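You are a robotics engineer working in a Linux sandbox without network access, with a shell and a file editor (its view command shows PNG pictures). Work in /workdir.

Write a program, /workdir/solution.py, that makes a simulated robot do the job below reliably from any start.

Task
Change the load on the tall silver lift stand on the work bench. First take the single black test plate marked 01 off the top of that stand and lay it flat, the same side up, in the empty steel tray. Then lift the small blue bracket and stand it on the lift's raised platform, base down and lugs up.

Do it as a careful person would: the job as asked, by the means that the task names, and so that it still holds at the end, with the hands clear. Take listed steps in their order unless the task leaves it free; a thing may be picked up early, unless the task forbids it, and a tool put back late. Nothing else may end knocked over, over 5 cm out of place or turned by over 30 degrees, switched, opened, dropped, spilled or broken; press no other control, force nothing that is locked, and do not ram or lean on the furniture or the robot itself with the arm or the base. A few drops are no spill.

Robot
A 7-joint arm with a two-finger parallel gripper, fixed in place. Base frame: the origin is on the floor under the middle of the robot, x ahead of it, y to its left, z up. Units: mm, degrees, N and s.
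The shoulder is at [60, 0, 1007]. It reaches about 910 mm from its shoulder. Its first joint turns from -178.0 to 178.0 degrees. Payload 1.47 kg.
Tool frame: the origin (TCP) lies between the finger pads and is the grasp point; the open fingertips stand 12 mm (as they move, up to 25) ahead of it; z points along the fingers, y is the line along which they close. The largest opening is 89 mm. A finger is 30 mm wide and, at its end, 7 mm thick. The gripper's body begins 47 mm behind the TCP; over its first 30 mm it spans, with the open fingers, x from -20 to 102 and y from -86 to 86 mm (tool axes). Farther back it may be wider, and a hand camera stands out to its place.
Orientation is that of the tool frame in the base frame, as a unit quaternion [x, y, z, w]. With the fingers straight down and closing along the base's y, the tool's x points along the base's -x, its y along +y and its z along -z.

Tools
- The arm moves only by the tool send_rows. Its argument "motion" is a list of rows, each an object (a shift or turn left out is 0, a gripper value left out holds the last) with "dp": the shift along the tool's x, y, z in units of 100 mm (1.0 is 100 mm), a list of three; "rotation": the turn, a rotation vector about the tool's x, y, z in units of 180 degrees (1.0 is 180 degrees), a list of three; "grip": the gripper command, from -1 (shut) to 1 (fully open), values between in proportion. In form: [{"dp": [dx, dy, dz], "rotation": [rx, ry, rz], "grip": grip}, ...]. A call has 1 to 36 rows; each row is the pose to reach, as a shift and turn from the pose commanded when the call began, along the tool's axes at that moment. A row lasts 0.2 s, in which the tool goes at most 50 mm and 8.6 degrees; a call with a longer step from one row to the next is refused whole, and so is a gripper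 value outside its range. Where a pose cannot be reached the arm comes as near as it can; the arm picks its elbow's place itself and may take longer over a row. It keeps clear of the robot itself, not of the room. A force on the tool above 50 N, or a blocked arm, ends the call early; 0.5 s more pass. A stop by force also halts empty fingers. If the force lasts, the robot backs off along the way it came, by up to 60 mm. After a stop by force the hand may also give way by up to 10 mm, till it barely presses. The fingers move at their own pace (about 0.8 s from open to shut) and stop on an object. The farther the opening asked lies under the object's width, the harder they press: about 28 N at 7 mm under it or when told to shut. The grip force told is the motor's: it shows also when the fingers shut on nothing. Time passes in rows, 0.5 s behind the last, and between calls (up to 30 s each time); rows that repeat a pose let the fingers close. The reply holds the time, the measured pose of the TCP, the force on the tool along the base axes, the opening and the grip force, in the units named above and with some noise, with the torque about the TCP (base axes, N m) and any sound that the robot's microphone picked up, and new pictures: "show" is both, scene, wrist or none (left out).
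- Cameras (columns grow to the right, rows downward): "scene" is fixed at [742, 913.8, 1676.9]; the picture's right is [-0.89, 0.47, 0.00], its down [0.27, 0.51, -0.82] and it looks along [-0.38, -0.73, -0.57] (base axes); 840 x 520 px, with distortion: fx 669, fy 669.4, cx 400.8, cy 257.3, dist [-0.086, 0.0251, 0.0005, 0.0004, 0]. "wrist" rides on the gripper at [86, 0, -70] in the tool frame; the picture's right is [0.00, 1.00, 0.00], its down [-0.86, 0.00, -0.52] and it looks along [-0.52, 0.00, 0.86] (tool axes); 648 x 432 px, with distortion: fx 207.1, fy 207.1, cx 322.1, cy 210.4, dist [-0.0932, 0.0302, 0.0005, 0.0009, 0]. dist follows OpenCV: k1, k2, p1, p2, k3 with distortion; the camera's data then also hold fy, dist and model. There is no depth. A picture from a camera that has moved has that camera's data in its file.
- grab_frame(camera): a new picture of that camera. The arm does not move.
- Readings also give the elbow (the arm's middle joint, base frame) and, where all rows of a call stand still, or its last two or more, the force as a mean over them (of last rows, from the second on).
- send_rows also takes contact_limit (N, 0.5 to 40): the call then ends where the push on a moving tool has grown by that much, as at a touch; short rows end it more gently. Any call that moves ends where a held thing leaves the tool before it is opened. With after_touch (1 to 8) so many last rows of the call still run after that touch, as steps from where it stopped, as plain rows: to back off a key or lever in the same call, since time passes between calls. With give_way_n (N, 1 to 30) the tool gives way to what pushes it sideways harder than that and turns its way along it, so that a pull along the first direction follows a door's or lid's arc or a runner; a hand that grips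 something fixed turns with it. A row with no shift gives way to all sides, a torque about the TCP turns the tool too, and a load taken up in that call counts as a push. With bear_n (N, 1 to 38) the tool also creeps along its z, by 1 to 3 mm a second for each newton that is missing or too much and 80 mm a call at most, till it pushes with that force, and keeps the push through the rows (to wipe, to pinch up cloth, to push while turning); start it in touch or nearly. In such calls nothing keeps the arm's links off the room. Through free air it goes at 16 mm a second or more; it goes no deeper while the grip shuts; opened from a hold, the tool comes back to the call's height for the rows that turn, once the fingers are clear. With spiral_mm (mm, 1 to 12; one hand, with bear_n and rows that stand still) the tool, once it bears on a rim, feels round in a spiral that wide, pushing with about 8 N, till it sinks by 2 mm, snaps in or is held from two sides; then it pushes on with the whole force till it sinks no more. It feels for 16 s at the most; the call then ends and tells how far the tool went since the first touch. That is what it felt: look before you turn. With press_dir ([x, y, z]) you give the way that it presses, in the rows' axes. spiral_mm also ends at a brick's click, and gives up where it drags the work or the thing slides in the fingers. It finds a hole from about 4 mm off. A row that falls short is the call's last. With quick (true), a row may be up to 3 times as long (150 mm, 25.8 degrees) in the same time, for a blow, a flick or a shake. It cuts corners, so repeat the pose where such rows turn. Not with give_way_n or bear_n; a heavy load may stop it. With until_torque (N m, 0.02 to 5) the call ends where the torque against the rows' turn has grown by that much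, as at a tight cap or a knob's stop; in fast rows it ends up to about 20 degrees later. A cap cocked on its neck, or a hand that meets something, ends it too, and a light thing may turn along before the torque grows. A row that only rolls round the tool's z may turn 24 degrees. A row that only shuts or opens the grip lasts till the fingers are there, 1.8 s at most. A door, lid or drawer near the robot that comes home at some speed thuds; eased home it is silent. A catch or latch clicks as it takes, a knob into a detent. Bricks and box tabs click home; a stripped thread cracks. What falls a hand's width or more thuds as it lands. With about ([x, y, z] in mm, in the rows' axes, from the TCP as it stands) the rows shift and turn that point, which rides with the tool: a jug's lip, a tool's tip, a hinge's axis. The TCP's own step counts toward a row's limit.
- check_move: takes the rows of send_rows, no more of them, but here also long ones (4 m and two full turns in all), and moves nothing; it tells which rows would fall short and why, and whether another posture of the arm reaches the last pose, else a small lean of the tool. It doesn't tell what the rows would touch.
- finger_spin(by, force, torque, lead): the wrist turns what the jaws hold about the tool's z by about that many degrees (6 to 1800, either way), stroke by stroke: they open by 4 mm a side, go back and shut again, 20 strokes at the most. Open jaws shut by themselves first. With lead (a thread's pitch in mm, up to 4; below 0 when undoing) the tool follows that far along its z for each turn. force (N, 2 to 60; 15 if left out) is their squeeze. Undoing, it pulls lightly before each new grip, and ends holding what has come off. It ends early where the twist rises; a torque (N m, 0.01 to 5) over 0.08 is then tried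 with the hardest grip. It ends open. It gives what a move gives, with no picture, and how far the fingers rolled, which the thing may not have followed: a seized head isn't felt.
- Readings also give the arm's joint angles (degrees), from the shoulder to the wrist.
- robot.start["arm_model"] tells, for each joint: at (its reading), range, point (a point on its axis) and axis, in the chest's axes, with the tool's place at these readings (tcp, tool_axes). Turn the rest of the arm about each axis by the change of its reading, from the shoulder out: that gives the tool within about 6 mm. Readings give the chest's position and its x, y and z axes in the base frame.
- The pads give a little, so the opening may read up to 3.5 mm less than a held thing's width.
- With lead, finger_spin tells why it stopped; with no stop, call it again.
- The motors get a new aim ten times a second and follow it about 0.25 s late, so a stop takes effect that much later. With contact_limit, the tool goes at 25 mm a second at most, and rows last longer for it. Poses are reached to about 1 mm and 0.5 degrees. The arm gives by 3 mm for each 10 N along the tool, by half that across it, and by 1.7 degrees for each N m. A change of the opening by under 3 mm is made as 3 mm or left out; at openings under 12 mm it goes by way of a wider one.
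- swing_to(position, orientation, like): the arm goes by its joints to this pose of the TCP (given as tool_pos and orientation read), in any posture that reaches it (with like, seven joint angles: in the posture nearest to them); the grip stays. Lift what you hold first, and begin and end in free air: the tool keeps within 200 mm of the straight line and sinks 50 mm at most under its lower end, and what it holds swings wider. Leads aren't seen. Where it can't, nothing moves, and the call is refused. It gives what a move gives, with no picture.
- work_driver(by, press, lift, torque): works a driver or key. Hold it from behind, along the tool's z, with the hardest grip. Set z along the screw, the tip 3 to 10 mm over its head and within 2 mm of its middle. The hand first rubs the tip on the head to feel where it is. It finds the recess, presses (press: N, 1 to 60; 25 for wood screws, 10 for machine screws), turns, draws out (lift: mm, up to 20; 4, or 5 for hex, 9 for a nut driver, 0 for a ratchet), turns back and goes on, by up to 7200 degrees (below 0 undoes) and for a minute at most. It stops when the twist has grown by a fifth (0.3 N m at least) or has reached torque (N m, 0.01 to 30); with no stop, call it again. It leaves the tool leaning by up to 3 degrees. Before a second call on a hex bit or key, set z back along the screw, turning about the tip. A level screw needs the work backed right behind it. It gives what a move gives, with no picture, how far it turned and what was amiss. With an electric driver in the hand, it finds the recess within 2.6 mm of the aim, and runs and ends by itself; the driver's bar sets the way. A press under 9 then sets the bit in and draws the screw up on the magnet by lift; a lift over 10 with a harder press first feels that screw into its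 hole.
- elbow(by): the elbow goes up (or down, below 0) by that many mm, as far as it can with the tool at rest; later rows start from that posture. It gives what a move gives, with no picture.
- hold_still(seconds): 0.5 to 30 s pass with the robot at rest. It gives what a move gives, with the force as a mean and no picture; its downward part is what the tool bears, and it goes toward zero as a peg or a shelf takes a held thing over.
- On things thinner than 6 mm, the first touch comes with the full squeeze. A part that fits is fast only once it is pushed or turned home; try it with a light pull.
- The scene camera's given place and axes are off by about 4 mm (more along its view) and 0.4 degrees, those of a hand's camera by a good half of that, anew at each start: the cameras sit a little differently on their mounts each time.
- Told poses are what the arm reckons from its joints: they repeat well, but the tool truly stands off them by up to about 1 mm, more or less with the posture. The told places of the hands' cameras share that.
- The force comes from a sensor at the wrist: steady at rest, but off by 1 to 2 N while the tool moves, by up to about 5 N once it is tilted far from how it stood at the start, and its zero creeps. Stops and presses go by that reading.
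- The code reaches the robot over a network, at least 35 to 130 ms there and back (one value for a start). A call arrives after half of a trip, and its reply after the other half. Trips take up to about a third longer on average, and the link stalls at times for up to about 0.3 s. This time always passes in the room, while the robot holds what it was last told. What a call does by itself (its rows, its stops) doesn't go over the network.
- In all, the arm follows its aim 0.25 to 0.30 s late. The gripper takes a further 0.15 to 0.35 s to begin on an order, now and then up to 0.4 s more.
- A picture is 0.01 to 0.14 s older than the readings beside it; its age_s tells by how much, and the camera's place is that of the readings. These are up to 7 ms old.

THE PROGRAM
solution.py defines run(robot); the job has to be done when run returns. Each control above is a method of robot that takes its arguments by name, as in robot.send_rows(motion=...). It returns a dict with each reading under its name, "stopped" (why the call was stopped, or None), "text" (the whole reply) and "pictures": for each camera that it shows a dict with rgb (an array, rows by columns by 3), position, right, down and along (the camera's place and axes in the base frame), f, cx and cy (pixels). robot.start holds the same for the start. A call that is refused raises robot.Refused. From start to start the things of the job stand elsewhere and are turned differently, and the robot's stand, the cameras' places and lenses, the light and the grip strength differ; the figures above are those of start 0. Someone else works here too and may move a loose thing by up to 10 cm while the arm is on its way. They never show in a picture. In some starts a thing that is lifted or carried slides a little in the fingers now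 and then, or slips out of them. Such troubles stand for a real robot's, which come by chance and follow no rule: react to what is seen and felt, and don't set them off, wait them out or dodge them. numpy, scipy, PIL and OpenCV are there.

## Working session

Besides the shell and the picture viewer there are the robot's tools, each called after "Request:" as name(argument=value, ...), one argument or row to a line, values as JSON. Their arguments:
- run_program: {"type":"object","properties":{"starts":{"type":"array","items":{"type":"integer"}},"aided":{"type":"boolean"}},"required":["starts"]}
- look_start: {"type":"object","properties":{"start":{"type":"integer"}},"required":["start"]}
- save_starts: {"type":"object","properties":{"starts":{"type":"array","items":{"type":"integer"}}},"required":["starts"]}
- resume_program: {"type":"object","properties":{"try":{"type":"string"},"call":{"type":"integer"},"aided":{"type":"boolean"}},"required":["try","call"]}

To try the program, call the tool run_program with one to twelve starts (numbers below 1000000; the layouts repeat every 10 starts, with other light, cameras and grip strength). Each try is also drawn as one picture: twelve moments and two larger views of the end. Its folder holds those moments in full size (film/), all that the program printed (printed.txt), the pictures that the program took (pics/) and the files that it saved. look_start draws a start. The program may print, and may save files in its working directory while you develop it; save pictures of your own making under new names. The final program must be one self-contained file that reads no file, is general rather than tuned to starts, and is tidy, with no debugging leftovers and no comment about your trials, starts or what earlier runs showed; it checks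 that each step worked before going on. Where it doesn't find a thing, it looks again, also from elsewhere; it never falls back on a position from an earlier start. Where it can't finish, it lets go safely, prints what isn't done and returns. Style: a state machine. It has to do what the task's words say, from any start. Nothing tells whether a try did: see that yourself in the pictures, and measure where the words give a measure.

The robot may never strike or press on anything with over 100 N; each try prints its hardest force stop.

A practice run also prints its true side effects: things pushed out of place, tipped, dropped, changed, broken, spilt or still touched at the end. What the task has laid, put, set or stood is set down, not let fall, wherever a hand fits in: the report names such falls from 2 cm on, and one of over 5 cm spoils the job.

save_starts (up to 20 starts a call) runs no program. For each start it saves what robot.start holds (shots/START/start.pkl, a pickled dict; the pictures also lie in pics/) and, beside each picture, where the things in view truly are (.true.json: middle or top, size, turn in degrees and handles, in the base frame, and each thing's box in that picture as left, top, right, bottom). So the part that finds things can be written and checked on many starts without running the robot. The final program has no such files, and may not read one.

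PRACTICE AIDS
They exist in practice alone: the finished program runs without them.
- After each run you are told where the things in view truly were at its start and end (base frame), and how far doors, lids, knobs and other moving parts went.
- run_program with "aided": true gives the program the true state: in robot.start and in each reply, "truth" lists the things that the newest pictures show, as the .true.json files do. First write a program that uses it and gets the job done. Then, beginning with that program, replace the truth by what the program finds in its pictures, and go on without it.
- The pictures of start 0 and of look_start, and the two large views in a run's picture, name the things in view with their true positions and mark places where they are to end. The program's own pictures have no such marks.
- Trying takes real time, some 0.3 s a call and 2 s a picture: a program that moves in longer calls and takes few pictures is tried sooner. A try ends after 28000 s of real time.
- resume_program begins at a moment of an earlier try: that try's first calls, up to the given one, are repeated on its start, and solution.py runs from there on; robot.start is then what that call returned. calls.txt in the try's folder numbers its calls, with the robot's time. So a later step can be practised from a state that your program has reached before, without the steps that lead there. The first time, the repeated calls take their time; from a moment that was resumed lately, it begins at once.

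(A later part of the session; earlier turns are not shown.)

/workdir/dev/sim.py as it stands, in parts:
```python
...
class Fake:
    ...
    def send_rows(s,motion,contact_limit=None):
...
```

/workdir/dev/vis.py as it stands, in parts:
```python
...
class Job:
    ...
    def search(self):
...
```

```bash
cd /workdir && grep -v '^\s*$' runs/036_start95/printed.txt | cut -c1-200 | grep -B22 -A14 'met something'; echo ======; grep -v '^\s*$' runs/036_start96/printed.txt | cut -c1-200 | grep -B22 -A8 'did not close'; echo =====;  grep -v '^\s*$' runs/036_start90/printed.txt | cut -c1-200 | grep -B16 -A22 '>> find_tray'; grep -nE ' (2[0-9]|3[0-3])\.[0-9] s' runs/036_start93/calls.txt
cat > solution.py <<'E'
def run(robot):
    for grip in (None, -1):
        r = robot.send_rows(motion=[{} if grip is None else {'grip': grip}] * 4)
        print(grip, r['opening'], r['gripper_force'])
E
```

```text
    view 010 held [531.4  78.  964.1] yaw -16.5 slope 0.1 change [[1.6, 0.0, -1.1], [-0.0, 0.0, 0.0]] TRUE [532.0, 78.0, 985.0] -16.0 tilt 0 [966.0, 1004.0]
<< pick cpu 3.0 the blue bracket [532.2  78.6 900. ] yaw -16.4 slope 0.0 TRUE [532.0, 78.0, 985.0] -16.0 tilt 0 [966.0, 1004.0]
>> carry
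   PLAN place final True [ 556.   474.4 1244.9] az 47 tilt 40 cost 0.50 J [42. -7.  0. 89.  4. 58. -7.]
    send_ n=17 t=82.2 p=[473.0, 382.9, 1287.1] F=[0.3, -0.6, -0.5] w=28.0 g=28.3 J=[33, -7, 8, 89, 6, 58, -7] L=100.0 
      fit measure_hold warmth support 1.00 seen 0.44 moved [1.7 0.7]
      fit measure_hold warmth support 0.96 seen 0.45 moved [11.7  1.2]
      fit measure_hold warmth support 0.92 seen 0.44 moved [22.2  2. ]
    view 011 held [ 478.   387.7 1255.8] yaw 46.9 slope 0.6 change [[-1.2, -0.0, 0.8], [-0.0, -0.7, 0.0]] TRUE [478.0, 387.0, 1275.0] 47.0 tilt 0 [1256.0, 1294.0]
      fit refit_platform colour support 0.94 seen 1.00 moved [2.9 2.5]
   tray [329.2 381.7 900. ] yaw 47.1 slope 0.0  TRUE [330.0, 382.0, 903.0] -133.0 tilt None None lift [ 561.2  480.1 1214.1] yaw 44.7 slope 0.0
    send_ n=10 t=85.1 p=[556.7, 475.6, 1278.2] F=[-0.1, -0.4, 0.0] w=28.0 g=28.0 J=[38, 23, 10, 52, -4, 66, 0] L=100.0 
<< carry cpu 0.3 the blue bracket [532.2  78.6 900. ] yaw -16.4 slope 0.0 TRUE [562.0, 480.0, 1266.0] 45.0 tilt 1 [1247.0, 1286.0]
>> lower
    send_ n=8 t=86.8 p=[556.5, 475.6, 1265.6] F=[0.2, -0.8, -0.9] w=28.0 g=27.6 J=[37, 21, 10, 57, -4, 63, 0] L=100.0 stopped in row 6: the force on the tool changed by
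    send_ n=1 t=87.6 p=[555.9, 475.5, 1268.5] F=[0.2, -0.6, -0.8] w=28.0 g=28.0 J=[37, 21, 10, 56, -4, 63, 0] L=100.0 
    send_ n=10 t=89.3 p=[555.7, 476.0, 1263.5] F=[-0.1, -0.4, -0.6] w=28.0 g=27.3 J=[37, 21, 10, 58, -4, 62, 0] L=100.0 stopped in row 6: the force on the tool changed by
    send_ n=1 t=90.1 p=[555.9, 475.8, 1266.2] F=[0.2, -0.3, -0.8] w=28.0 g=27.9 J=[37, 21, 10, 57, -4, 63, 0] L=100.0 
    send_ n=8 t=92.2 p=[557.2, 475.8, 1257.7] F=[0.1, -0.6, -0.6] w=28.0 g=27.9 J=[37, 20, 10, 61, -4, 60, 1] L=100.0 stopped in row 8: the force on the tool changed by
    send_ n=1 t=93.0 p=[556.9, 476.0, 1260.5] F=[-0.4, -0.3, -1.0] w=28.0 g=28.0 J=[37, 20, 10, 60, -4, 61, 1] L=100.0 
    send_ n=4 t=94.0 p=[557.1, 476.2, 1259.6] F=[0.1, -0.9, -0.7] w=28.0 g=28.3 J=[37, 20, 10, 60, -4, 61, 1] L=100.0 stopped in row 3: the force on the tool changed by
<< lower cpu 0.0 the blue bracket [532.2  78.6 900. ] yaw -16.4 slope 0.0 TRUE [562.0, 480.0, 1248.0] 45.0 tilt 0 [1229.0, 1267.0]
LOWER: the blue bracket met something on its way down
>> carry
   PLAN place final True [ 556.3  475.7 1246. ] az 45 tilt 39 cost 2.37 J [43. -6.  0. 88.  1. 59. -2.]
    send_ n=2 t=95.2 p=[555.3, 474.5, 1278.6] F=[0.6, -0.7, -1.1] w=28.0 g=27.9 J=[37, 22, 10, 53, -4, 66, 0] L=100.0 
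    send_ n=8 t=97.3 p=[468.4, 387.9, 1288.0] F=[0.6, -0.2, -0.6] w=28.0 g=28.0 J=[33, -6, 9, 88, 3, 59, -3] L=100.0 
      fit measure_hold warmth support 0.90 seen 0.43 moved [0.2 0. ]
      fit measure_hold warmth support 0.90 seen 0.43 moved [10.4  1.9]
      fit measure_hold warmth support 0.88 seen 0.43 moved [20.8  3.4]
    view 012 held [ 473.4  392.3 1256.7] yaw 44.9 slope 0.2 change [[-0.2, -0.0, 0.0], [0.0, 0.0, 0.0]] TRUE [473.0, 392.0, 1276.0] 45.0 tilt 1 [1257.0, 1296.0]
      fit refit_platform colour support 0.95 seen 1.00 moved [0.3 0.3]
   tray [329.2 381.7 900. ] yaw 47.1 slope 0.0  TRUE [330.0, 382.0, 903.0] -133.0 tilt None None lift [ 561.   480.2 1214. ] yaw 45.0 slope 0.0
    send_ n=10 t=100.2 p=[555.8, 475.3, 1277.4] F=[0.2, -0.3, -0.8] w=28.0 g=28.2 J=[37, 23, 11, 52, -4, 66, 1] L=100.0 
<< carry cpu 0.3 the blue bracket [532.2  78.6 900. ] yaw -16.4 slope 0.0 TRUE [561.0, 480.0, 1266.0] 45.0 tilt 1 [1246.0, 1285.0]
>> lower
    send_ n=8 t=102.0 p=[556.3, 476.0, 1265.3] F=[0.2, -0.8, -0.7] w=28.0 g=27.3 J=[36, 21, 11, 58, -4, 62, 0] L=100.0 stopped in row 6: the force on the tool changed by
======
    view 005 
    send_ n=5 t=39.2 p=[380.2, 290.9, 1100.0] F=[0.0, -0.1, -0.2] w=88.8 g=0.0 J=[27, -35, 12, 140, 14, 40, -11] L=99.9 
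    swing n=0 t=40.9 p=[387.7, 279.2, 1081.9] F=[0.1, -0.2, 0.2] w=88.8 g=0.0 J=[25, -34, 5, 143, 45, 43, -55] L=99.9 
    swing n=0 t=42.6 p=[415.0, 264.0, 1100.0] F=[-0.1, -0.2, 0.3] w=88.8 g=0.0 J=[23, -32, -2, 146, 76, 46, -99] L=99.9 
    send_ n=6 t=44.5 p=[416.9, 267.9, 966.9] F=[-0.1, -0.2, 0.1] w=88.8 g=0.0 J=[26, -18, -4, 153, 98, 45, -130] L=99.9 
    view 006 
      fit <genexpr> colour support 0.86 seen 1.00 moved [0.9 1. ]
      fit <genexpr> colour support 0.99 seen 1.00 moved [0.4 1.3]
<< inspect cpu 1.5 the test plate [417.5 353.1 908.2] yaw 64.1 slope 8.5 TRUE [417.0, 353.0, 907.0] -25.0 tilt 7 [900.0, 914.0]
>> pick
   PLAN pick az 158 tilt -8 width 80.0 at [ 0.   0.  13.3] cost 4.19 J [  44.   -8.    6.  103.   -8.   85. -103.]
    send_ n=21 t=51.2 p=[417.8, 358.7, 986.5] F=[-0.1, -0.3, -0.1] w=88.8 g=0.0 J=[33, 8, 17, 105, -12, 70, -100] L=99.9 
    send_ n=2 t=52.1 p=[417.7, 358.5, 986.4] F=[-0.1, -0.1, -0.2] w=86.0 g=0.1 J=[33, 8, 17, 105, -12, 70, -100] L=99.9 
    view 007 
      fit refit_load colour support 0.88 seen 1.00 moved [1.  0.8]
<< refit_load cpu 0.1 the test plate [416.6 353.5 908.2] yaw 63.4 slope 8.5 TRUE [417.0, 353.0, 907.0] -25.0 tilt 7 [900.0, 914.0]
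    send_ n=1 t=53.1 p=[416.6, 357.8, 986.1] F=[-0.1, -0.2, -0.2] w=86.0 g=0.1 J=[32, 7, 17, 106, -11, 69, -100] L=99.9 
    send_ n=7 t=55.1 p=[416.4, 357.8, 960.2] F=[0.0, -0.5, -0.1] w=86.0 g=0.1 J=[32, 8, 17, 109, -12, 65, -99] L=99.9 
    send_ n=20 t=59.7 p=[415.8, 354.8, 921.6] F=[-0.2, -0.2, -0.2] w=86.0 g=0.1 J=[32, 10, 17, 113, -13, 59, -97] L=99.9 
    send_ n=2 t=61.2 p=[416.4, 356.1, 925.9] F=[0.5, 0.3, 6.6] w=69.6 g=4.0 J=[33, 10, 17, 112, -13, 60, -97] L=99.9 
    send_ n=2 t=63.3 p=[416.2, 356.3, 925.8] F=[-0.3, -0.2, -0.2] w=86.0 g=0.3 J=[33, 10, 17, 112, -13, 61, -97] L=99.9 
<< pick cpu 1.3 the test plate [416.6 353.5 908.2] yaw 63.4 slope 8.5 TRUE [415.0, 349.0, 907.0] -26.0 tilt 7 [900.0, 914.0]
PICK: the fingers did not close on the test plate
>> inspect
    send_ n=4 t=64.9 p=[416.3, 356.5, 981.3] F=[-0.3, -0.2, -0.6] w=86.0 g=0.1 J=[32, 7, 18, 106, -12, 68, -100] L=99.9 
    send_ n=18 t=69.2 p=[405.5, 310.8, 1012.0] F=[0.0, 0.0, 0.1] w=86.0 g=0.1 J=[25, -19, 9, 139, 42, 40, -68] L=99.9 
    send_ n=2 t=70.7 p=[405.6, 309.7, 1012.0] F=[-0.1, -0.1, -0.3] w=88.8 g=0.1 J=[25, -19, 9, 139, 42, 40, -68] L=99.9 
    view 008 
    send_ n=6 t=73.0 p=[393.7, 266.4, 975.1] F=[-0.2, -0.3, 0.3] w=88.8 g=0.1 J=[34, -24, -12, 156, 93, 42, -127] L=99.9 
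    view 009 
      fit <genexpr> colour support 0.87 seen 1.00 moved [0.8 0.4]
=====
      fit measure_hold colour support 1.00 seen 0.77 moved [0.9 0.4]
      fit measure_hold colour support 1.00 seen 0.77 moved [10.3  0.4]
      fit measure_hold colour support 0.17 seen 1.00 moved [6.7 3.6]
    view 019 held [451.1 197.2 965.9] yaw 72.2 slope 0.4 change [[0.8, -0.0, -0.6], [0.0, -0.4, -0.0]] TRUE [452.0, 197.0, 967.0] -18.0 tilt 0 [964.0, 969.0]
<< pick cpu 1.0 the test plate [452.6 196.8 902.5] yaw 72.2 slope 0.0 TRUE [452.0, 197.0, 967.0] -18.0 tilt 0 [964.0, 969.0]
>> carry
   PLAN place final True [332.8 365.6 920.5] az 25 tilt -0 cost 0.13 J [57. -4. -4. 99. -0. 85. 28.]
    send_ n=9 t=164.3 p=[333.3, 365.9, 984.9] F=[0.4, -0.2, 0.0] w=79.9 g=28.2 J=[68, -3, -14, 117, -1, 66, 28] L=100.0 
    send_ n=7 t=166.3 p=[332.2, 365.0, 950.3] F=[0.3, 0.0, -0.2] w=79.9 g=27.9 J=[67, -1, -14, 121, 0, 61, 28] L=100.0 
      fit measure_hold colour support 1.00 seen 0.77 moved [0.4 0. ]
      fit measure_hold colour support 0.98 seen 0.77 moved [10.7  0.3]
      fit measure_hold colour support 0.09 seen 1.00 moved [3.7 3.3]
    view 020 held [331.9 364.4 936. ] yaw 115.8 slope 0.2 change [[-0.4, -0.0, 0.2], [0.0, 0.0, 0.0]] TRUE [332.0, 365.0, 936.0] 26.0 tilt 1 [933.0, 939.0]
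      fit refit_tray yellow support 0.67 seen 0.66 moved [2.2 0.1]
   tray [332.1 364.9 900. ] yaw 115.6 slope 0.0  TRUE [333.0, 363.0, 903.0] -64.0 tilt None None lift [ 597.3  514.9 1212.9] yaw 47.2 slope 0.0
<< carry cpu 0.5 the test plate [452.6 196.8 902.5] yaw 72.2 slope 0.0 TRUE [332.0, 365.0, 936.0] 26.0 tilt 1 [933.0, 939.0]
>> find_tray
    send_ n=3 t=167.9 p=[333.2, 365.3, 985.6] F=[0.8, -0.1, -0.3] w=79.9 g=27.9 J=[67, -3, -13, 117, -1, 66, 28] L=100.0 
      fit measure_hold colour support 1.00 seen 0.77 moved [0.3 0.1]
      fit measure_hold colour support 1.00 seen 0.77 moved [10.7  0.2]
      fit measure_hold colour support 0.05 seen 1.00 moved [3.1 3.7]
    view 021 held [332.7 364.7 971.2] yaw 115.8 slope 0.0 change [[0.2, -0.0, -0.1], [0.0, 0.1, -0.0]] TRUE [333.0, 365.0, 972.0] 26.0 tilt 0 [969.0, 975.0]
      fit refit_tray yellow support 0.86 seen 0.69 moved [1.9 0.1]
   tray [332.6 363.  900. ] yaw 115.7 slope 0.0  TRUE [333.0, 363.0, 903.0] -64.0 tilt None None lift [ 597.3  514.9 1212.9] yaw 47.2 slope 0.0
<< find_tray cpu 0.1 the test plate [452.6 196.8 902.5] yaw 72.2 slope 0.0 TRUE [333.0, 365.0, 972.0] 26.0 tilt 0 [969.0, 975.0]
   tray [332.6 363.  900. ] yaw 115.7 slope 0.0  TRUE [333.0, 363.0, 903.0] -64.0 tilt None None lift [ 597.3  514.9 1212.9] yaw 47.2 slope 0.0
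>> carry
   PLAN place final True [333.1 363.7 920.4] az 26 tilt -0 cost 0.10 J [ 53.  -4.  -0. 100.   0.  85.  27.]
    send_ n=8 t=170.4 p=[333.1, 363.9, 950.0] F=[0.5, -0.1, -0.4] w=79.9 g=28.4 J=[66, -2, -13, 122, 0, 60, 28] L=100.0 
      fit measure_hold colour support 1.00 seen 0.77 moved [0.3 0. ]
      fit measure_hold colour support 1.00 seen 0.77 moved [10.8  0. ]
      fit measure_hold colour support 0.08 seen 1.00 moved [7.1 5.7]
    view 022 held [332.9 363.4 935.5] yaw 115.8 slope 0.0 change [[-0.3, 0.0, -0.1], [0.0, -0.0, 0.0]] TRUE [333.0, 364.0, 936.0] 26.0 tilt 0 [933.0, 939.0]
      fit refit_tray yellow support 0.69 seen 0.66 moved [0.3 0. ]
   tray [332.6 363.  900. ] yaw 115.7 slope 0.0  TRUE [333.0, 363.0, 903.0] -64.0 tilt None None lift [ 597.3  514.9 1212.9] yaw 47.2 slope 0.0
<< carry cpu 0.5 the test plate [452.6 196.8 902.5] yaw 72.2 slope 0.0 TRUE [333.0, 364.0, 936.0] 26.0 tilt 0 [933.0, 939.0]
>> lower
    send_ n=7 t=172.8 p=[333.1, 363.6, 929.8] F=[0.5, -0.2, -0.1] w=79.9 g=27.9 J=[66, 0, -13, 124, 0, 57, 27] L=100.0 
    send_ n=18 t=176.1 p=[332.9, 364.1, 920.6] F=[0.3, -0.1, 1.2] w=79.9 g=27.6 J=[66, 0, -13, 124, 0, 55, 28] L=100.0 stopped in row 13: the force on the tool changed b
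11:11 22.2 s send_rows
12:12 22.3 s grab_frame
13:13 23.2 s send_rows
14:14 24.6 s send_rows
15:15 27.2 s send_rows
16:16 28.6 s send_rows
17:17 30.6 s send_rows
18:18 32.9 s send_rows
19:19 33.2 s check_move
```

```bash
cd /workdir && grep -v '^\s*$' runs/036_start95/printed.txt | cut -c1-170 | grep -A40 'met something' | tail -28; cat > /tmp/t2.py <<'E'
import glob,re,numpy as np
rows=[]
for f in sorted(glob.glob('/workdir/runs/0[23]*_*/printed.txt')):
    L=open(f).read().split('\n'); i=0
    while i<len(L):
        if L[i].startswith('>> lower'):
            j=i+1; calls=[]
            while j<len(L) and not L[j].startswith('<< lower'):
                m=re.search(r'n=(\d+) t=\S+ p=\[(\S+), (\S+), (\S+)\] F=\[(\S+), (\S+), (\S+)\] w=(\S+)',L[j])
                if m: calls.append((int(m[1]),float(m[4]),float(m[7]),float(m[8]),'stopped' in L[j]))
                j+=1
            if j<len(L) and len(calls)>=4 and calls[-1][3]>calls[-2][3]+3 and calls[-2][4]:
                kind=('plate' if 'test plate' in L[j] else 'bracket', 'lift' if calls[-1][1]>1100 else 'low')
                rows.append((kind,calls[-2][2]-calls[-3][2],sum(c[4] for c in calls),f.split('/')[-2],calls[-2][2]-calls[-1][2]))
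            i=j
        i+=1
for k in sorted({r[0] for r in rows}):
    d=sorted((round(r[1],1),r[2],r[3]) for r in rows if r[0]==k)
    print(k,len(d),'median',np.median([x[0] for x in d]),'lowest',d[:8]); print('   stops',np.bincount([x[1] for x in d]))
E
python3 /tmp/t2.py
```

```text
>> lower
    send_ n=8 t=102.0 p=[556.3, 476.0, 1265.3] F=[0.2, -0.8, -0.7] w=28.0 g=27.3 J=[36, 21, 11, 58, -4, 62, 0] L=100.0 stopped in row 6: the force on the tool changed by
    send_ n=1 t=102.9 p=[556.7, 475.7, 1268.2] F=[0.0, -0.4, -0.5] w=28.0 g=28.3 J=[36, 21, 11, 56, -4, 63, 0] L=100.0 
    send_ n=10 t=105.4 p=[556.1, 475.7, 1254.8] F=[0.1, -0.3, -0.4] w=28.0 g=27.9 J=[36, 20, 11, 62, -4, 60, 0] L=100.0 
    send_ n=18 t=108.7 p=[555.4, 475.9, 1244.5] F=[-0.2, -0.8, 0.1] w=28.0 g=28.0 J=[36, 18, 11, 65, -4, 58, 0] L=99.9 stopped in row 14: the force on the tool changed b
    send_ n=1 t=109.5 p=[555.4, 475.9, 1247.2] F=[0.2, -0.2, -0.5] w=28.0 g=27.7 J=[36, 19, 11, 64, -4, 58, 0] L=99.9 
    send_ n=10 t=111.2 p=[555.9, 475.7, 1244.3] F=[-0.3, -0.8, 0.6] w=28.0 g=27.9 J=[35, 18, 11, 66, -3, 57, 0] L=99.9 stopped in row 6: the force on the tool changed by
    send_ n=2 t=112.6 p=[555.9, 475.7, 1244.4] F=[-0.1, -0.6, 0.4] w=43.6 g=0.0 J=[35, 18, 11, 66, -3, 57, 0] L=99.9 
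<< lower cpu 0.0 the blue bracket [ 561.   480.2 1214. ] yaw 45.0 slope 0.0 TRUE [561.0, 480.0, 1232.0] 45.0 tilt 0 [1213.0, 1251.0]
>> check
    send_ n=7 t=114.6 p=[555.4, 475.8, 1277.7] F=[0.1, -0.4, 0.1] w=43.6 g=0.0 J=[37, 23, 11, 52, -4, 66, 0] L=99.9 
    view 013 
    send_ n=14 t=118.0 p=[467.8, 387.5, 1287.5] F=[-0.1, -0.5, 0.1] w=43.6 g=0.0 J=[32, -7, 10, 88, 3, 59, -3] L=99.9 
    view 014 
      fit check warmth support 0.91 seen 1.00 moved [2.1 0.5]
<< check cpu 0.2 the blue bracket [ 560.7  481.3 1212.2] yaw 45.5 slope 0.0 TRUE [561.0, 480.0, 1232.0] 45.0 tilt 0 [1213.0, 1251.0]
>> review
    send_ n=10 t=120.9 p=[373.2, 178.4, 1371.4] F=[0.2, -0.4, 0.1] w=43.6 g=0.2 J=[27, -33, -1, 94, 6, 80, -10] L=99.9 
    send_ n=2 t=122.8 p=[373.2, 178.6, 1371.5] F=[0.2, -0.4, 0.0] w=88.8 g=0.0 J=[27, -33, -1, 94, 6, 80, -10] L=99.9 
    view 015 
    send_ n=7 t=125.0 p=[251.7, 305.7, 1369.3] F=[0.2, -0.9, 0.4] w=88.8 g=0.1 J=[32, -36, 13, 95, 11, 79, -3] L=99.9 
    view 016 
      fit refit_tray yellow support 0.98 seen 1.00 moved [4.4 0.2]
   tray [329.7 386.  900. ] yaw 47.3 slope 0.0  TRUE [330.0, 382.0, 903.0] -133.0 tilt None None lift [ 561.   480.2 1214. ] yaw 45.0 slope 0.0
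      fit review colour support 0.99 seen 1.00 moved [3.9 0.1]
      fit review warmth support 0.76 seen 1.00 moved [4. 1.]
<< review cpu 0.3 the blue bracket [ 560.7  481.3 1212.2] yaw 45.5 slope 0.0 TRUE [561.0, 480.0, 1232.0] 45.0 tilt 0 [1213.0, 1251.0]
 END {'SURVEY': 1, 'INSPECT': 1, 'PICK': 2, 'CARRY': 3, 'LOWER': 3, 'CHECK': 2, 'REVIEW': 1} todo []                                                                      
('bracket', 'lift') 65 median 0.8 lowest [(0.0, 2, '021_start65'), (0.0, 2, '035_start83'), (0.2, 2, '028_start70'), (0.2, 2, '035_start85'), (0.3, 2, '020_start51'), (0.3, 2, '021_start54'), (0.4, 3, '020_start53'), (0.5, 2, '021_start62')]
   stops [ 0  0 59  5  1]
('bracket', 'low') 31 median 1.1 lowest [(0.6, 2, '024_start121'), (0.7, 2, '020_start54'), (0.8, 2, '020_start52'), (0.8, 2, '028_start76'), (0.9, 2, '020_start54'), (0.9, 2, '030_start78'), (1.0, 2, '020_start54'), (1.0, 2, '021_start44')]
   stops [ 0  0 31]
('plate', 'low') 67 median 0.9 lowest [(0.1, 2, '021_start58'), (0.1, 2, '021_start63'), (0.3, 2, '020_start37'), (0.3, 2, '020_start55'), (0.3, 2, '021_start65'), (0.3, 2, '028_start86'), (0.4, 2, '028_start72'), (0.4, 2, '036_start95')]
   stops [ 0  0 65  2]
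```

Request:
resume_program(
  try="036_start93",
  call=17,
  aided=true,
)

```text
start 93: the program ran to its end; ended at 33 s after 2 calls; force stops 0; side effects: plate is still touched; picture: runs/037_start93/film.png
truly, at the start (base frame, mm): black test plate middle [491.0, 478.0, 1216.0], turned -43.0 degrees; parts tray top [254.0, 459.0, 903.0], turned 58.0 degrees; small blue bracket middle [394.0, 180.0, 919.0], turned 42.0 degrees; lift platen top top [491.0, 478.0, 1213.0], turned -45.0 degrees; spanner middle [451.0, 287.0, 904.0], turned -48.0 degrees; hex key middle [557.0, 167.0, 902.0], turned -42.0 degrees; lift platen middle [491.0, 478.0, 1181.0], slid to 100.0 (shut 0.0, open 100.0)
truly, at the end (base frame, mm): black test plate middle [491.0, 479.0, 1247.0], turned -43.0 degrees; parts tray top [254.0, 459.0, 903.0], turned 58.0 degrees; small blue bracket middle [394.0, 180.0, 919.0], turned 42.0 degrees; lift platen top top [491.0, 478.0, 1213.0], turned -45.0 degrees; lift platen middle [491.0, 478.0, 1181.0], slid to 99.9 (shut 0.0, open 100.0); air start button middle [540.0, 402.0, 938.0], slid to -0.0 (shut 0.0, open 3.0); air vent button middle [569.0, 373.0, 938.0], slid to -0.0 (shut 0.0, open 3.0); spanner middle [451.0, 287.0, 904.0], turned -48.0 degrees; spacer block middle [340.0, 629.0, 912.0], turned -57.0 degrees; steel parts tray middle [254.0, 459.0, 911.0], turned 58.0 degrees; spacer block middle [308.0, 689.0, 912.0], turned -37.0 degrees; lift lever middle [378.0, 873.0, 1084.0], turned to 25.0 degrees (shut -25.0, open 25.0)
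truly, parts that move: lift platen slides from 0 (shut) to 100 (open) mm: 100 at the start, 99.9 to 100 on the way, 99.9 at the end; air start button slides from 0 (shut) to 3 (open) mm: -0 at the start, -0 to -0 on the way, -0 at the end; air vent button slides from 0 (shut) to 3 (open) mm: -0 at the start, -0 to -0 on the way, -0 at the end; lift lever turns from -25 (shut) to 25 (open) degrees: 25 at the start, 25 to 25 on the way, 25 at the end
None 80.0 20.0
-1 80.0 20.0
```

```bash
cd /workdir && cat dev/build.sh && dev/build.sh && wc -l solution.py && awk 'length>120' solution.py | head; grep -nE "truth|pickle|dbg|FORCED" solution.py; python3 -c "import ast;ast.parse(open('solution.py').read());print('ok')"
```

```text
#!/bin/bash
# build.sh [dbg] [extra files]
cd /workdir; cat dev/p1_geometry.py dev/p2_vision.py dev/p3_models.py dev/p4_motion.py dev/p5_job.py > dev/vis.py
cp dev/vis.py solution.py
for f in "$@"; do cat dev/$f.py >> solution.py; done
python3 -m py_compile solution.py && wc -l solution.py
1642 solution.py
1642 solution.py
ok
```

```bash
cd /workdir && cp solution.py dev/final_v2.py && sed -n 1,420p solution.py
```

```text
"""Changes the load on the lift stand: the test plate goes into the tray, the bracket onto the lift.

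Things are found by fitting their known shapes to the hand camera's pictures. Grips and postures are
planned on a model of the arm, and a state machine (class Job) does and checks one step after another.
Poses are 4 x 4 matrices in the base frame; units are mm, degrees and N.
"""
import copy
import functools
import itertools
from dataclasses import dataclass, replace
from enum import Enum, auto

import cv2
import numpy as np
from scipy.spatial.transform import Rotation

BENCH_Z = 900.0
PLATE_SIZE, PLATE_THICK = 80.0, 5.0
PLATFORM_SIZE, PLATFORM_HEIGHT = 76.0, 313.0
TRAY_SIZE, TRAY_RIM, TRAY_FLOOR = (200.0, 125.0), 22.0, 3.0
FULL_OPENING = 88.9
TRAVEL_Z = BENCH_Z + 200


# ---------------------------------------------------------------- geometry

def shift(x=0.0, y=0.0, z=0.0):
    pose = np.eye(4)
    pose[:3, 3] = x, y, z
    return pose


def turn(axis, degrees):
    pose = np.eye(4)
    pose[:3, :3] = Rotation.from_euler(axis, degrees, degrees=True).as_matrix()
    return pose


def leaning(azimuth, tilt):
    """Hand whose fingers point down, leaning by tilt toward azimuth, with the camera on that side."""
    return turn('z', azimuth) @ turn('y', -tilt) @ turn('x', 180)


def apply(pose, points):
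    """Points (n, 3) under a pose, or under each of a stack of poses."""
    return points @ np.swapaxes(pose[..., :3, :3], -1, -2) + pose[..., None, :3, 3]


def heading(vector):
    return np.degrees(np.arctan2(vector[1], vector[0]))


def polar(radius, azimuth):
    return radius * np.array([np.cos(np.radians(azimuth)), np.sin(np.radians(azimuth))])


def slope(pose):
    """Angle between a pose's z axis and the vertical."""
    return np.degrees(np.arccos(np.clip(pose[2, 2], -1, 1)))


def difference(start, end):
    """Shift and rotation vector from one pose to another, in the first one's axes."""
    step = np.linalg.inv(start) @ end
    return step[:3, 3], Rotation.from_matrix(step[:3, :3]).as_rotvec(degrees=True)


def distance(start, end):
    """Length and angle between two poses."""
    return tuple(np.linalg.norm(part) for part in difference(start, end))


def close(start, end, length, angle):
    return all(np.less(distance(start, end), (length, angle)))


def between(start, end, shares):
    """Poses at the given shares of the straight way between two poses."""
    move, spin = difference(start, end)
    steps = np.tile(np.eye(4), (len(shares), 1, 1))
    steps[:, :3, 3] = np.outer(shares, move)
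    steps[:, :3, :3] = Rotation.from_rotvec(np.outer(shares, spin), degrees=True).as_matrix()
    return start @ steps


def nudged(pose, change):
    """A pose shifted along, and turned about its own origin round, the base axes."""
    result = pose.copy()
    result[:3, 3] += change[:3]
    result[:3, :3] = Rotation.from_rotvec(change[3:], degrees=True).as_matrix() @ pose[:3, :3]
    return result


def block(xs, ys, zs):
    return np.array(list(itertools.product(xs, ys, zs)), float)


def filled(corners, spacing):
    """A grid of points throughout a body with eight corners, ordered as block() orders them."""
    grid = corners.reshape(2, 2, 2, 3)
    for axis in range(3):
        first, last = np.split(grid, 2, axis)
        count = int(np.ceil(np.linalg.norm(last - first, axis=-1).max() / spacing)) + 1
        grid = np.concatenate([first + share * (last - first) for share in np.linspace(0, 1, count)], axis)
    return grid.reshape(-1, 3)


# ---------------------------------------------------------------- shapes, as lists of convex parts

def slab(size, low, high):
    return block((-size / 2, size / 2), (-size / 2, size / 2), (low, high))


def lug(ys):
    profile = [(-17, 8), (17, 8)] + [polar(13.5, angle) + (0, 24.5) for angle in range(10, 171, 20)]
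    return np.array([(x, y, z) for x, z in profile for y in ys], float)


def tray_rim():
    """Only the rim gives the tray a dependable outline, since its outer walls mirror the bench."""
    inner = np.array(TRAY_SIZE) / 2 - 7
    rim = [(inner + polar(7, angle)) * signs for angle in (0, 45, 90)
           for signs in itertools.product((-1, 1), repeat=2)]
    return np.array([(x, y, z) for x, y in rim for z in (TRAY_RIM - 3, TRAY_RIM)])


PLATE_SHAPE = [slab(PLATE_SIZE, -PLATE_THICK / 2, PLATE_THICK / 2)]
PLATFORM_SHAPE = [slab(PLATFORM_SIZE, -4, 0)]
TRAY_SHAPE = [tray_rim()]
BRACKET_SHAPE = [block((-35, 35), (-14, 14), (0, 8)), lug((-14, -7)), lug((7, 14))]

# Room taken by the lift, from its platform's top, with x pointing away from the robot.
LIFT_BOXES = np.array([[(-38, -38, -5), (38, 38, 0)],          # platform
                       [(-10, 53, -200), (10, 100, 0)],        # upright with the limit switch
                       [(-6, 68, 0), (6, 92, 25)],             # the switch's arm
                       [(-10, -94, -200), (10, -70, -4)],      # plain upright
                       [(-40, -40, -170), (40, 72, -70)],      # flange and lever
                       [(-17, -100, -194), (80, 100, -70)],    # crossbar, and the hoses behind it
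                       [(-23, -23, -320), (90, 23, -190)],     # post
                       [(-34, -34, -320), (34, 34, -306)],     # foot
                       [(-48, -154, -320), (8, -64, -270)]],   # box with the air buttons
                      float)


def fingertip_z(opening):
    """How far the fingertips stand ahead of the TCP: their linkage carries them forward as they shut."""
    return np.sqrt(55.0 ** 2 - (35.5 - (FULL_OPENING - opening) / 2) ** 2) - 30.0


def finger_pair(opening, width, ys, zs):
    """Two boxes that ride with the fingers; ys count outward from the pads and zs from the tips."""
    return [block((-width / 2, width / 2), side * (opening / 2 + np.array(ys)), fingertip_z(opening) + np.array(zs))
            for side in (-1, 1)]


def finger_shape(opening):
    """The two pads, the ribs on their backs and their roots."""
    return (finger_pair(opening, 30, (0, 7), (-37, 0)) + finger_pair(opening, 8, (7, 12), (-21, -9))
            + finger_pair(opening, 30, (7, 12), (-37, -21)))


def hand_shape(opening):
    """The hand without its fingers: two links, the body, the box on its back and the camera."""
    root, half = fingertip_z(opening) - 37, opening / 2
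    links = [np.array([(x, side * y, z) for x in (-15, 15)
                       for y, z in ((half, root), (20, -75), (half + 16, root), (half / 2 + 66, -75))])
             for side in (-1, 1)]
    body = np.array([(sx * x, sy * 56, z) for sx in (-1, 1) for sy in (-1, 1) for x, z in ((21, -46), (40, -130))])
    return links + [body, block((-56, -30), (-18, 18), (-115, -78)), block((72, 108), (-20, 20), (-88, -54))]


def resting(shape, orientation, z):
    """Pose in which a shape, so turned, touches the level z, with its middle over the origin."""
    points = apply(orientation, np.vstack(shape))
    middle = (points.min(0) + points.max(0)) / 2
    return shift(-middle[0], -middle[1], z - points[:, 2].min()) @ orientation


def lowest(shape, pose):
    return apply(pose, np.vstack(shape))[:, 2].min()


# ---------------------------------------------------------------- vision

class View:
    """One picture, its colours scaled so that the bench is (1, 1, 1), with its camera."""

    def __init__(self, picture, offset=(0, 0, 0)):
        self.axes = np.array([picture['right'], picture['down'], picture['along']], float)
        self.origin = np.array(picture['position'], float) + np.array(offset) @ self.axes
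        self.focus = np.array([picture['f'], picture.get('fy', picture['f'])], float)
        self.centre = np.array([picture['cx'], picture['cy']], float)
        self.lens = np.array(picture.get('dist', np.zeros(5)), float)

        rgb = cv2.GaussianBlur(np.asarray(picture['rgb'], np.float32), (0, 0), 0.6)
        red, green, blue = cv2.split(rgb)
        level = (red + green) / 2
        wood = (level > 80) & (blue < 0.65 * level) & (blue > 0.35 * level) & (abs(green - 1.08 * red) < 0.17 * level)
        self.colour = rgb / (np.median(rgb[wood], axis=0) if wood.any() else np.float32([155, 165, 80]))
        red, green, blue = cv2.split(self.colour)
        self.light = (red + green) / 2
        self.yellow = (self.light - 0.6 * blue) / 0.4          # bench 1, grey 0, blue below 0
        self.warmth = self.yellow + 2 * self.light             # lowest for what is dark blue
        self.bench = (self.yellow > 0.55 * self.light + 0.03) & (abs(green - red) < 0.13 * self.light + 0.02)
        self.blue = self.yellow < -0.35 * self.light - 0.15
        self.visible = np.ones(self.light.shape, bool)

    def within(self, frame):
        """The same view, for poses given in another frame."""
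        other = copy.copy(self)
        other.axes, other.origin = self.axes @ frame[:3, :3], (self.origin - frame[:3, 3]) @ frame[:3, :3]
        return other

    def local(self, points):
        return (points - self.origin) @ self.axes.T

    def project(self, points):
        local = self.local(points)
        x, y = np.moveaxis(np.clip(local[..., :2] / np.maximum(local[..., 2:], 1.0), -3, 3), -1, 0)
        k1, k2, p1, p2, k3 = self.lens
        r2 = x * x + y * y
        gain = 1 + r2 * (k1 + r2 * (k2 + r2 * k3))
        bent = np.stack([x * gain + 2 * p1 * x * y + p2 * (r2 + 2 * x * x),
                         y * gain + 2 * p2 * x * y + p1 * (r2 + 2 * y * y)], -1)
        return bent * self.focus + self.centre

    def locate(self, patch, z):
        """The place on the level z that the middle of a patch of the picture shows, and the patch's area there."""
        pixel = np.argwhere(patch).mean(0)[::-1]
        flat = cv2.undistortPoints(((pixel - self.centre) / self.focus)[None, None], np.eye(3), self.lens)[0, 0]
        ray = np.append(flat, 1) @ self.axes
        depth = (z - self.origin[2]) / min(ray[2], -1e-6)
        return self.origin + depth * ray, patch.sum() * (depth / self.focus[0]) ** 2 / np.linalg.norm(ray)

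    def sample(self, image, pixels):
        """An image's values at a 2-D array of pixel positions; 0 outside of the picture."""
        return cv2.remap(image.astype(np.float32, copy=False), pixels.astype(np.float32), None, cv2.INTER_LINEAR)

    def rim(self, points, spacing):
        """Points round the outline of a convex part, about spacing pixels apart, and the way it runs there."""
        local = self.local(points)
        flat = local[:, :2] / np.maximum(local[:, 2:], 1.0)
        order = cv2.convexHull(flat.astype(np.float32), returnPoints=False)[:, 0]
        along, ways = [], []
        for a, b in zip(order, np.roll(order, -1)):
            count = int(np.clip(np.linalg.norm(flat[b] - flat[a]) * self.focus[0] / spacing + 0.5, 1, 80))
            way = points[b] - points[a]
            along.append(points[a] + np.outer((np.arange(count) + 0.5) / count, way))
            ways.append(np.tile(way / max(np.linalg.norm(way), 1e-6), (count, 1)))
        return np.vstack(along), np.vstack(ways)

    def silhouette(self, shape, pose, grow=0):
        mask = np.zeros(self.light.shape, np.uint8)
        for part in shape:
            pixels = self.project(self.rim(apply(pose, part), 1.5)[0])
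            cv2.fillPoly(mask, [np.round(pixels * 8).astype(np.int32)], 1, shift=3)
        return cv2.dilate(mask, np.ones((2 * grow + 1,) * 2, np.uint8)) > 0

    def hide(self, shape, pose, grow):
        self.visible &= ~self.silhouette(shape, pose, grow)

    def outline(self, shape, pose):
        """Points on a shape's outline, in its own frame, with their pixels and outward normals."""
        rims = [self.rim(apply(pose, part), 3.0) for part in shape]
        polygons = [self.project(points).astype(np.float32) for points, _ in rims]
        found = []
        for index, (points, ways) in enumerate(rims):
            pixels = self.project(points)
            runs = self.project(points + 0.2 * ways) - pixels
            normals = np.c_[runs[:, 1], -runs[:, 0]] / np.maximum(np.linalg.norm(runs, axis=1), 1e-9)[:, None]
            outer = np.array([all(cv2.pointPolygonTest(polygon, tuple(pixel), False) < 0
                                  for other, polygon in enumerate(polygons) if other != index)
                              for pixel in pixels + normals])
            found.append(np.c_[apply(np.linalg.inv(pose), points), pixels, normals][outer if outer.any() else [0]])
        return np.split(np.vstack(found), [3, 5], axis=1)

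    def edges(self, pixels, normals, reach, cue):
        """Offset and strength of the best edge along each normal; strength -1 where the place is hidden."""
        steps = np.arange(-reach - 0.5, reach + 0.75, 0.5)
        lines = pixels[:, None] + steps[:, None] * normals[:, None]
        along = normals[:, None, ::-1] * (1, -1)
        values = np.mean([self.sample(getattr(self, cue), lines + k * along) for k in (-2, 0, 2)], axis=0)
        rise = values[:, 2:] - values[:, :-2]
        if cue == 'colour':
            rise = np.linalg.norm(rise, axis=-1) / np.sqrt(3)
        free = self.sample(self.visible, lines) > 0.99
        rise = np.where(free[:, 2:] & free[:, :-2], rise, 0)
        steps = steps[1:-1]
        peak = (rise[:, 1:-1] >= rise[:, :-2]) & (rise[:, 1:-1] > rise[:, 2:])
        merit = np.sqrt(np.maximum(rise[:, 1:-1], 0)) * peak * np.exp(-(steps[1:-1] / reach) ** 2)
        best, rows = merit.argmax(1) + 1, np.arange(len(rise))
        before, top, after = (rise[rows, best + k] for k in (-1, 0, 1))
        offsets = steps[best] + 0.25 * (after - before) / np.maximum(2 * top - before - after, 1e-6)
        strength = np.where(merit.max(1) > 0, top, 0)
        return np.clip(offsets, -reach, reach), np.where(free[:, len(steps) // 2 + 1], strength, -1)


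def level_grid(middle, reach, cell, z):
    """Points of a square grid on a level; rows run along y, columns along x."""
    steps = np.arange(-reach, reach + cell / 2, cell)
    x, y = np.meshgrid(middle[0] + steps, middle[1] + steps)
    return np.dstack([x, y, np.full_like(x, z)])


# How far a fit may shift along and turn about the axes of its frame.
SLIDING = np.array([50, 50, 0, 0, 0, 20.0])
LEVEL = np.array([50, 50, 30, 0, 0, 20.0])
LOOSE = np.array([50, 50, 30, 20, 20, 20.0])
BETWEEN_PADS = np.array([3, 0, 3, 0, 3, 0.0])
FAINTEST_EDGE = {'light': 0.02, 'colour': 0.02, 'yellow': 0.08, 'warmth': 0.1}


@dataclass
class Fit:
    pose: np.ndarray
    support: float     # share of the visible outline that lies on an edge
    seen: float        # share of the outline that is visible, in the best view

    def good(self, support=0.7, seen=0.35):
        return self.support >= support and self.seen >= seen


def fit_outline(shape, pose, views, cue, freedom, reach=8.0):
    """Moves a shape until its outline lies on the edges in the views, looking up to reach pixels away."""
    free = np.flatnonzero(freedom)
    total = np.zeros(len(free))
    for span in np.maximum(reach * np.array([1, 1, 0.7, 0.7, 0.5, 0.35, 0.25, 0, 0]), 2.0):
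        matrix, vector = np.diag(freedom[free] ** -2.0), -total * freedom[free] ** -2.0
        for view in views:
            points, pixels, normals = view.outline(shape, pose)
            offsets, strength = view.edges(pixels, normals, span, cue)
            weights = np.clip(strength / (4 * FAINTEST_EDGE[cue]), 0, 1) / (1 + (offsets / (0.35 * span)) ** 2)
            rates = np.column_stack([
                ((view.project(apply(nudged(pose, 0.1 * np.eye(6)[k]), points)) - pixels) * normals).sum(1) / 0.1
                for k in free])
            matrix += rates.T @ (rates * weights[:, None])
            vector += rates.T @ (offsets * weights)
        change = np.zeros(6)
        change[free] = np.linalg.solve(matrix, vector)
        total += change[free]
        pose = nudged(pose, change)
    on_edge, seen = [], []
    for view in views:
        offsets, strength = view.edges(*view.outline(shape, pose)[1:], 3.0, cue)
        on_edge.extend(((abs(offsets) < 1.5) & (strength > FAINTEST_EDGE[cue]))[strength >= 0])
        seen.append(np.mean(strength >= 0))
    return Fit(pose, np.mean(on_edge or [0]), max(seen))


def mount_offset(picture, tool, opening):
    """How far the hand camera sits off its told place, judged by the fingertips in its picture, or None."""
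    view = View(picture)
    view.hide(finger_pair(opening, 34, (9, 14), (-45, -19)) + finger_pair(opening, 34, (-4, 14), (-45, -30)), tool, 3)
    fit = Fit(tool, 0, 0)
    for reach in (10, 3):
        fit = fit_outline(finger_pair(opening, 29, (0.3, 7.8), (-40, -1.7)), fit.pose, [view], 'light',
                          np.array([3, 3, 3, 0, 0, 0.0]), reach)
    return view.axes @ (tool - fit.pose)[:3, 3] if fit.good(0.75) else None


def rectangle_scores(view, size, cue, grid, yaws):
    """For each yaw and place, how well a rectangle with a plain top that is not bench matches the view."""
    cell = grid[0, 1, 0] - grid[0, 0, 0]
    pixels = view.project(grid)
    seen = cv2.erode(np.float32(view.sample(view.visible, pixels) > 0.99), np.ones((3, 3), np.uint8))
    image = cv2.GaussianBlur(view.sample(getattr(view, cue), pixels), (0, 0), 0.8)
    gx, gy = (np.atleast_3d(cv2.Sobel(image, -1, *order, scale=1 / 8)) for order in ((1, 0), (0, 1)))
    xx, yy, xy = (gx * gx).mean(2), (gy * gy).mean(2), (gx * gy).mean(2)
    edge = (xx + yy) / (xx + yy + FAINTEST_EDGE[cue] ** 2) * seen
    double_angle = (xx - yy + 2j * xy) / (xx + yy + 1e-9) * edge
    unfit = np.maximum(edge, view.sample(view.bench, pixels) * seen)

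    half = np.array(size) / 2
    window = level_grid((0, 0), cell * np.ceil(np.hypot(*half) / cell + 2), cell, 0)
    scores = []
    for yaw in yaws:
        u, v = np.moveaxis(abs(window @ turn('z', yaw)[:3, :2]) - half, -1, 0)
        ends, sides = np.exp(-(u / cell) ** 2) * (v < 0), np.exp(-(v / cell) ** 2) * (u < 0)
        inside = np.float32((u < -3 * cell) & (v < -3 * cell))
        across = np.float32((double_angle * np.exp(-2j * np.radians(yaw))).real)
        length = np.maximum(cv2.filter2D(seen, -1, ends + sides), 0.7 * (ends + sides).sum())
        area = np.maximum(cv2.filter2D(seen, -1, inside), 10)
        scores.append(cv2.filter2D(across, -1, ends - sides) / length - cv2.filter2D(unfit, -1, inside) / area)
    return np.array(scores)


def peaks(values, grid, least, spacing):
    """The cells of the few highest values over a grid that are above least and spacing apart."""
    values, cells = values.copy(), []
    while len(cells) < 3 and values.max() > least:
        cells.append(np.unravel_index(values.argmax(), values.shape))
        values[np.linalg.norm(grid - grid[cells[-1]], axis=-1) < spacing] = -np.inf
    return cells


def match_rectangles(views, size, cue, planes, reach):
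    """The best matches in all views together, as (score, pose), for a rectangle in the x-y plane of some poses."""
    grid = level_grid((0, 0), reach, min(size) / 28, 0)
    yaws = range(0, 90 if size[0] == size[1] else 180, 5)
    matches = []
    for plane in planes:
        scores = np.mean([rectangle_scores(view.within(plane), size, cue, grid, yaws) for view in views], axis=0)
        best, turned = scores.max(0), scores.argmax(0)
        matches += [(best[cell], plane @ shift(*grid[cell]) @ turn('z', yaws[turned[cell]]))
                    for cell in peaks(best, grid, 0.15, min(size) / 2)]
    return sorted(matches, key=lambda match: -match[0])[:9]


def find_rectangle(shape, size, views, cue, freedom, planes, reach):
    """The pose of a flat rectangular thing whose top lies about in one of the planes, or None."""
    top = np.vstack(shape)[:, 2].max()
    fits = [(score, fit_outline(shape, pose @ shift(z=-top), views, cue, freedom, 6.0))
            for score, pose in match_rectangles(views, size, cue, planes, reach)]
    found = [(score + fit.support, fit.pose) for score, fit in fits
             if fit.good(0.68, 0.5) and score + fit.support > 1.1]
    return max(found, key=lambda item: item[0])[1] if found else None


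def dark_spots(views, middle, reach):
    """Places on the level of middle where a dark patch, about as large as the plate, lies among lighter things."""
```

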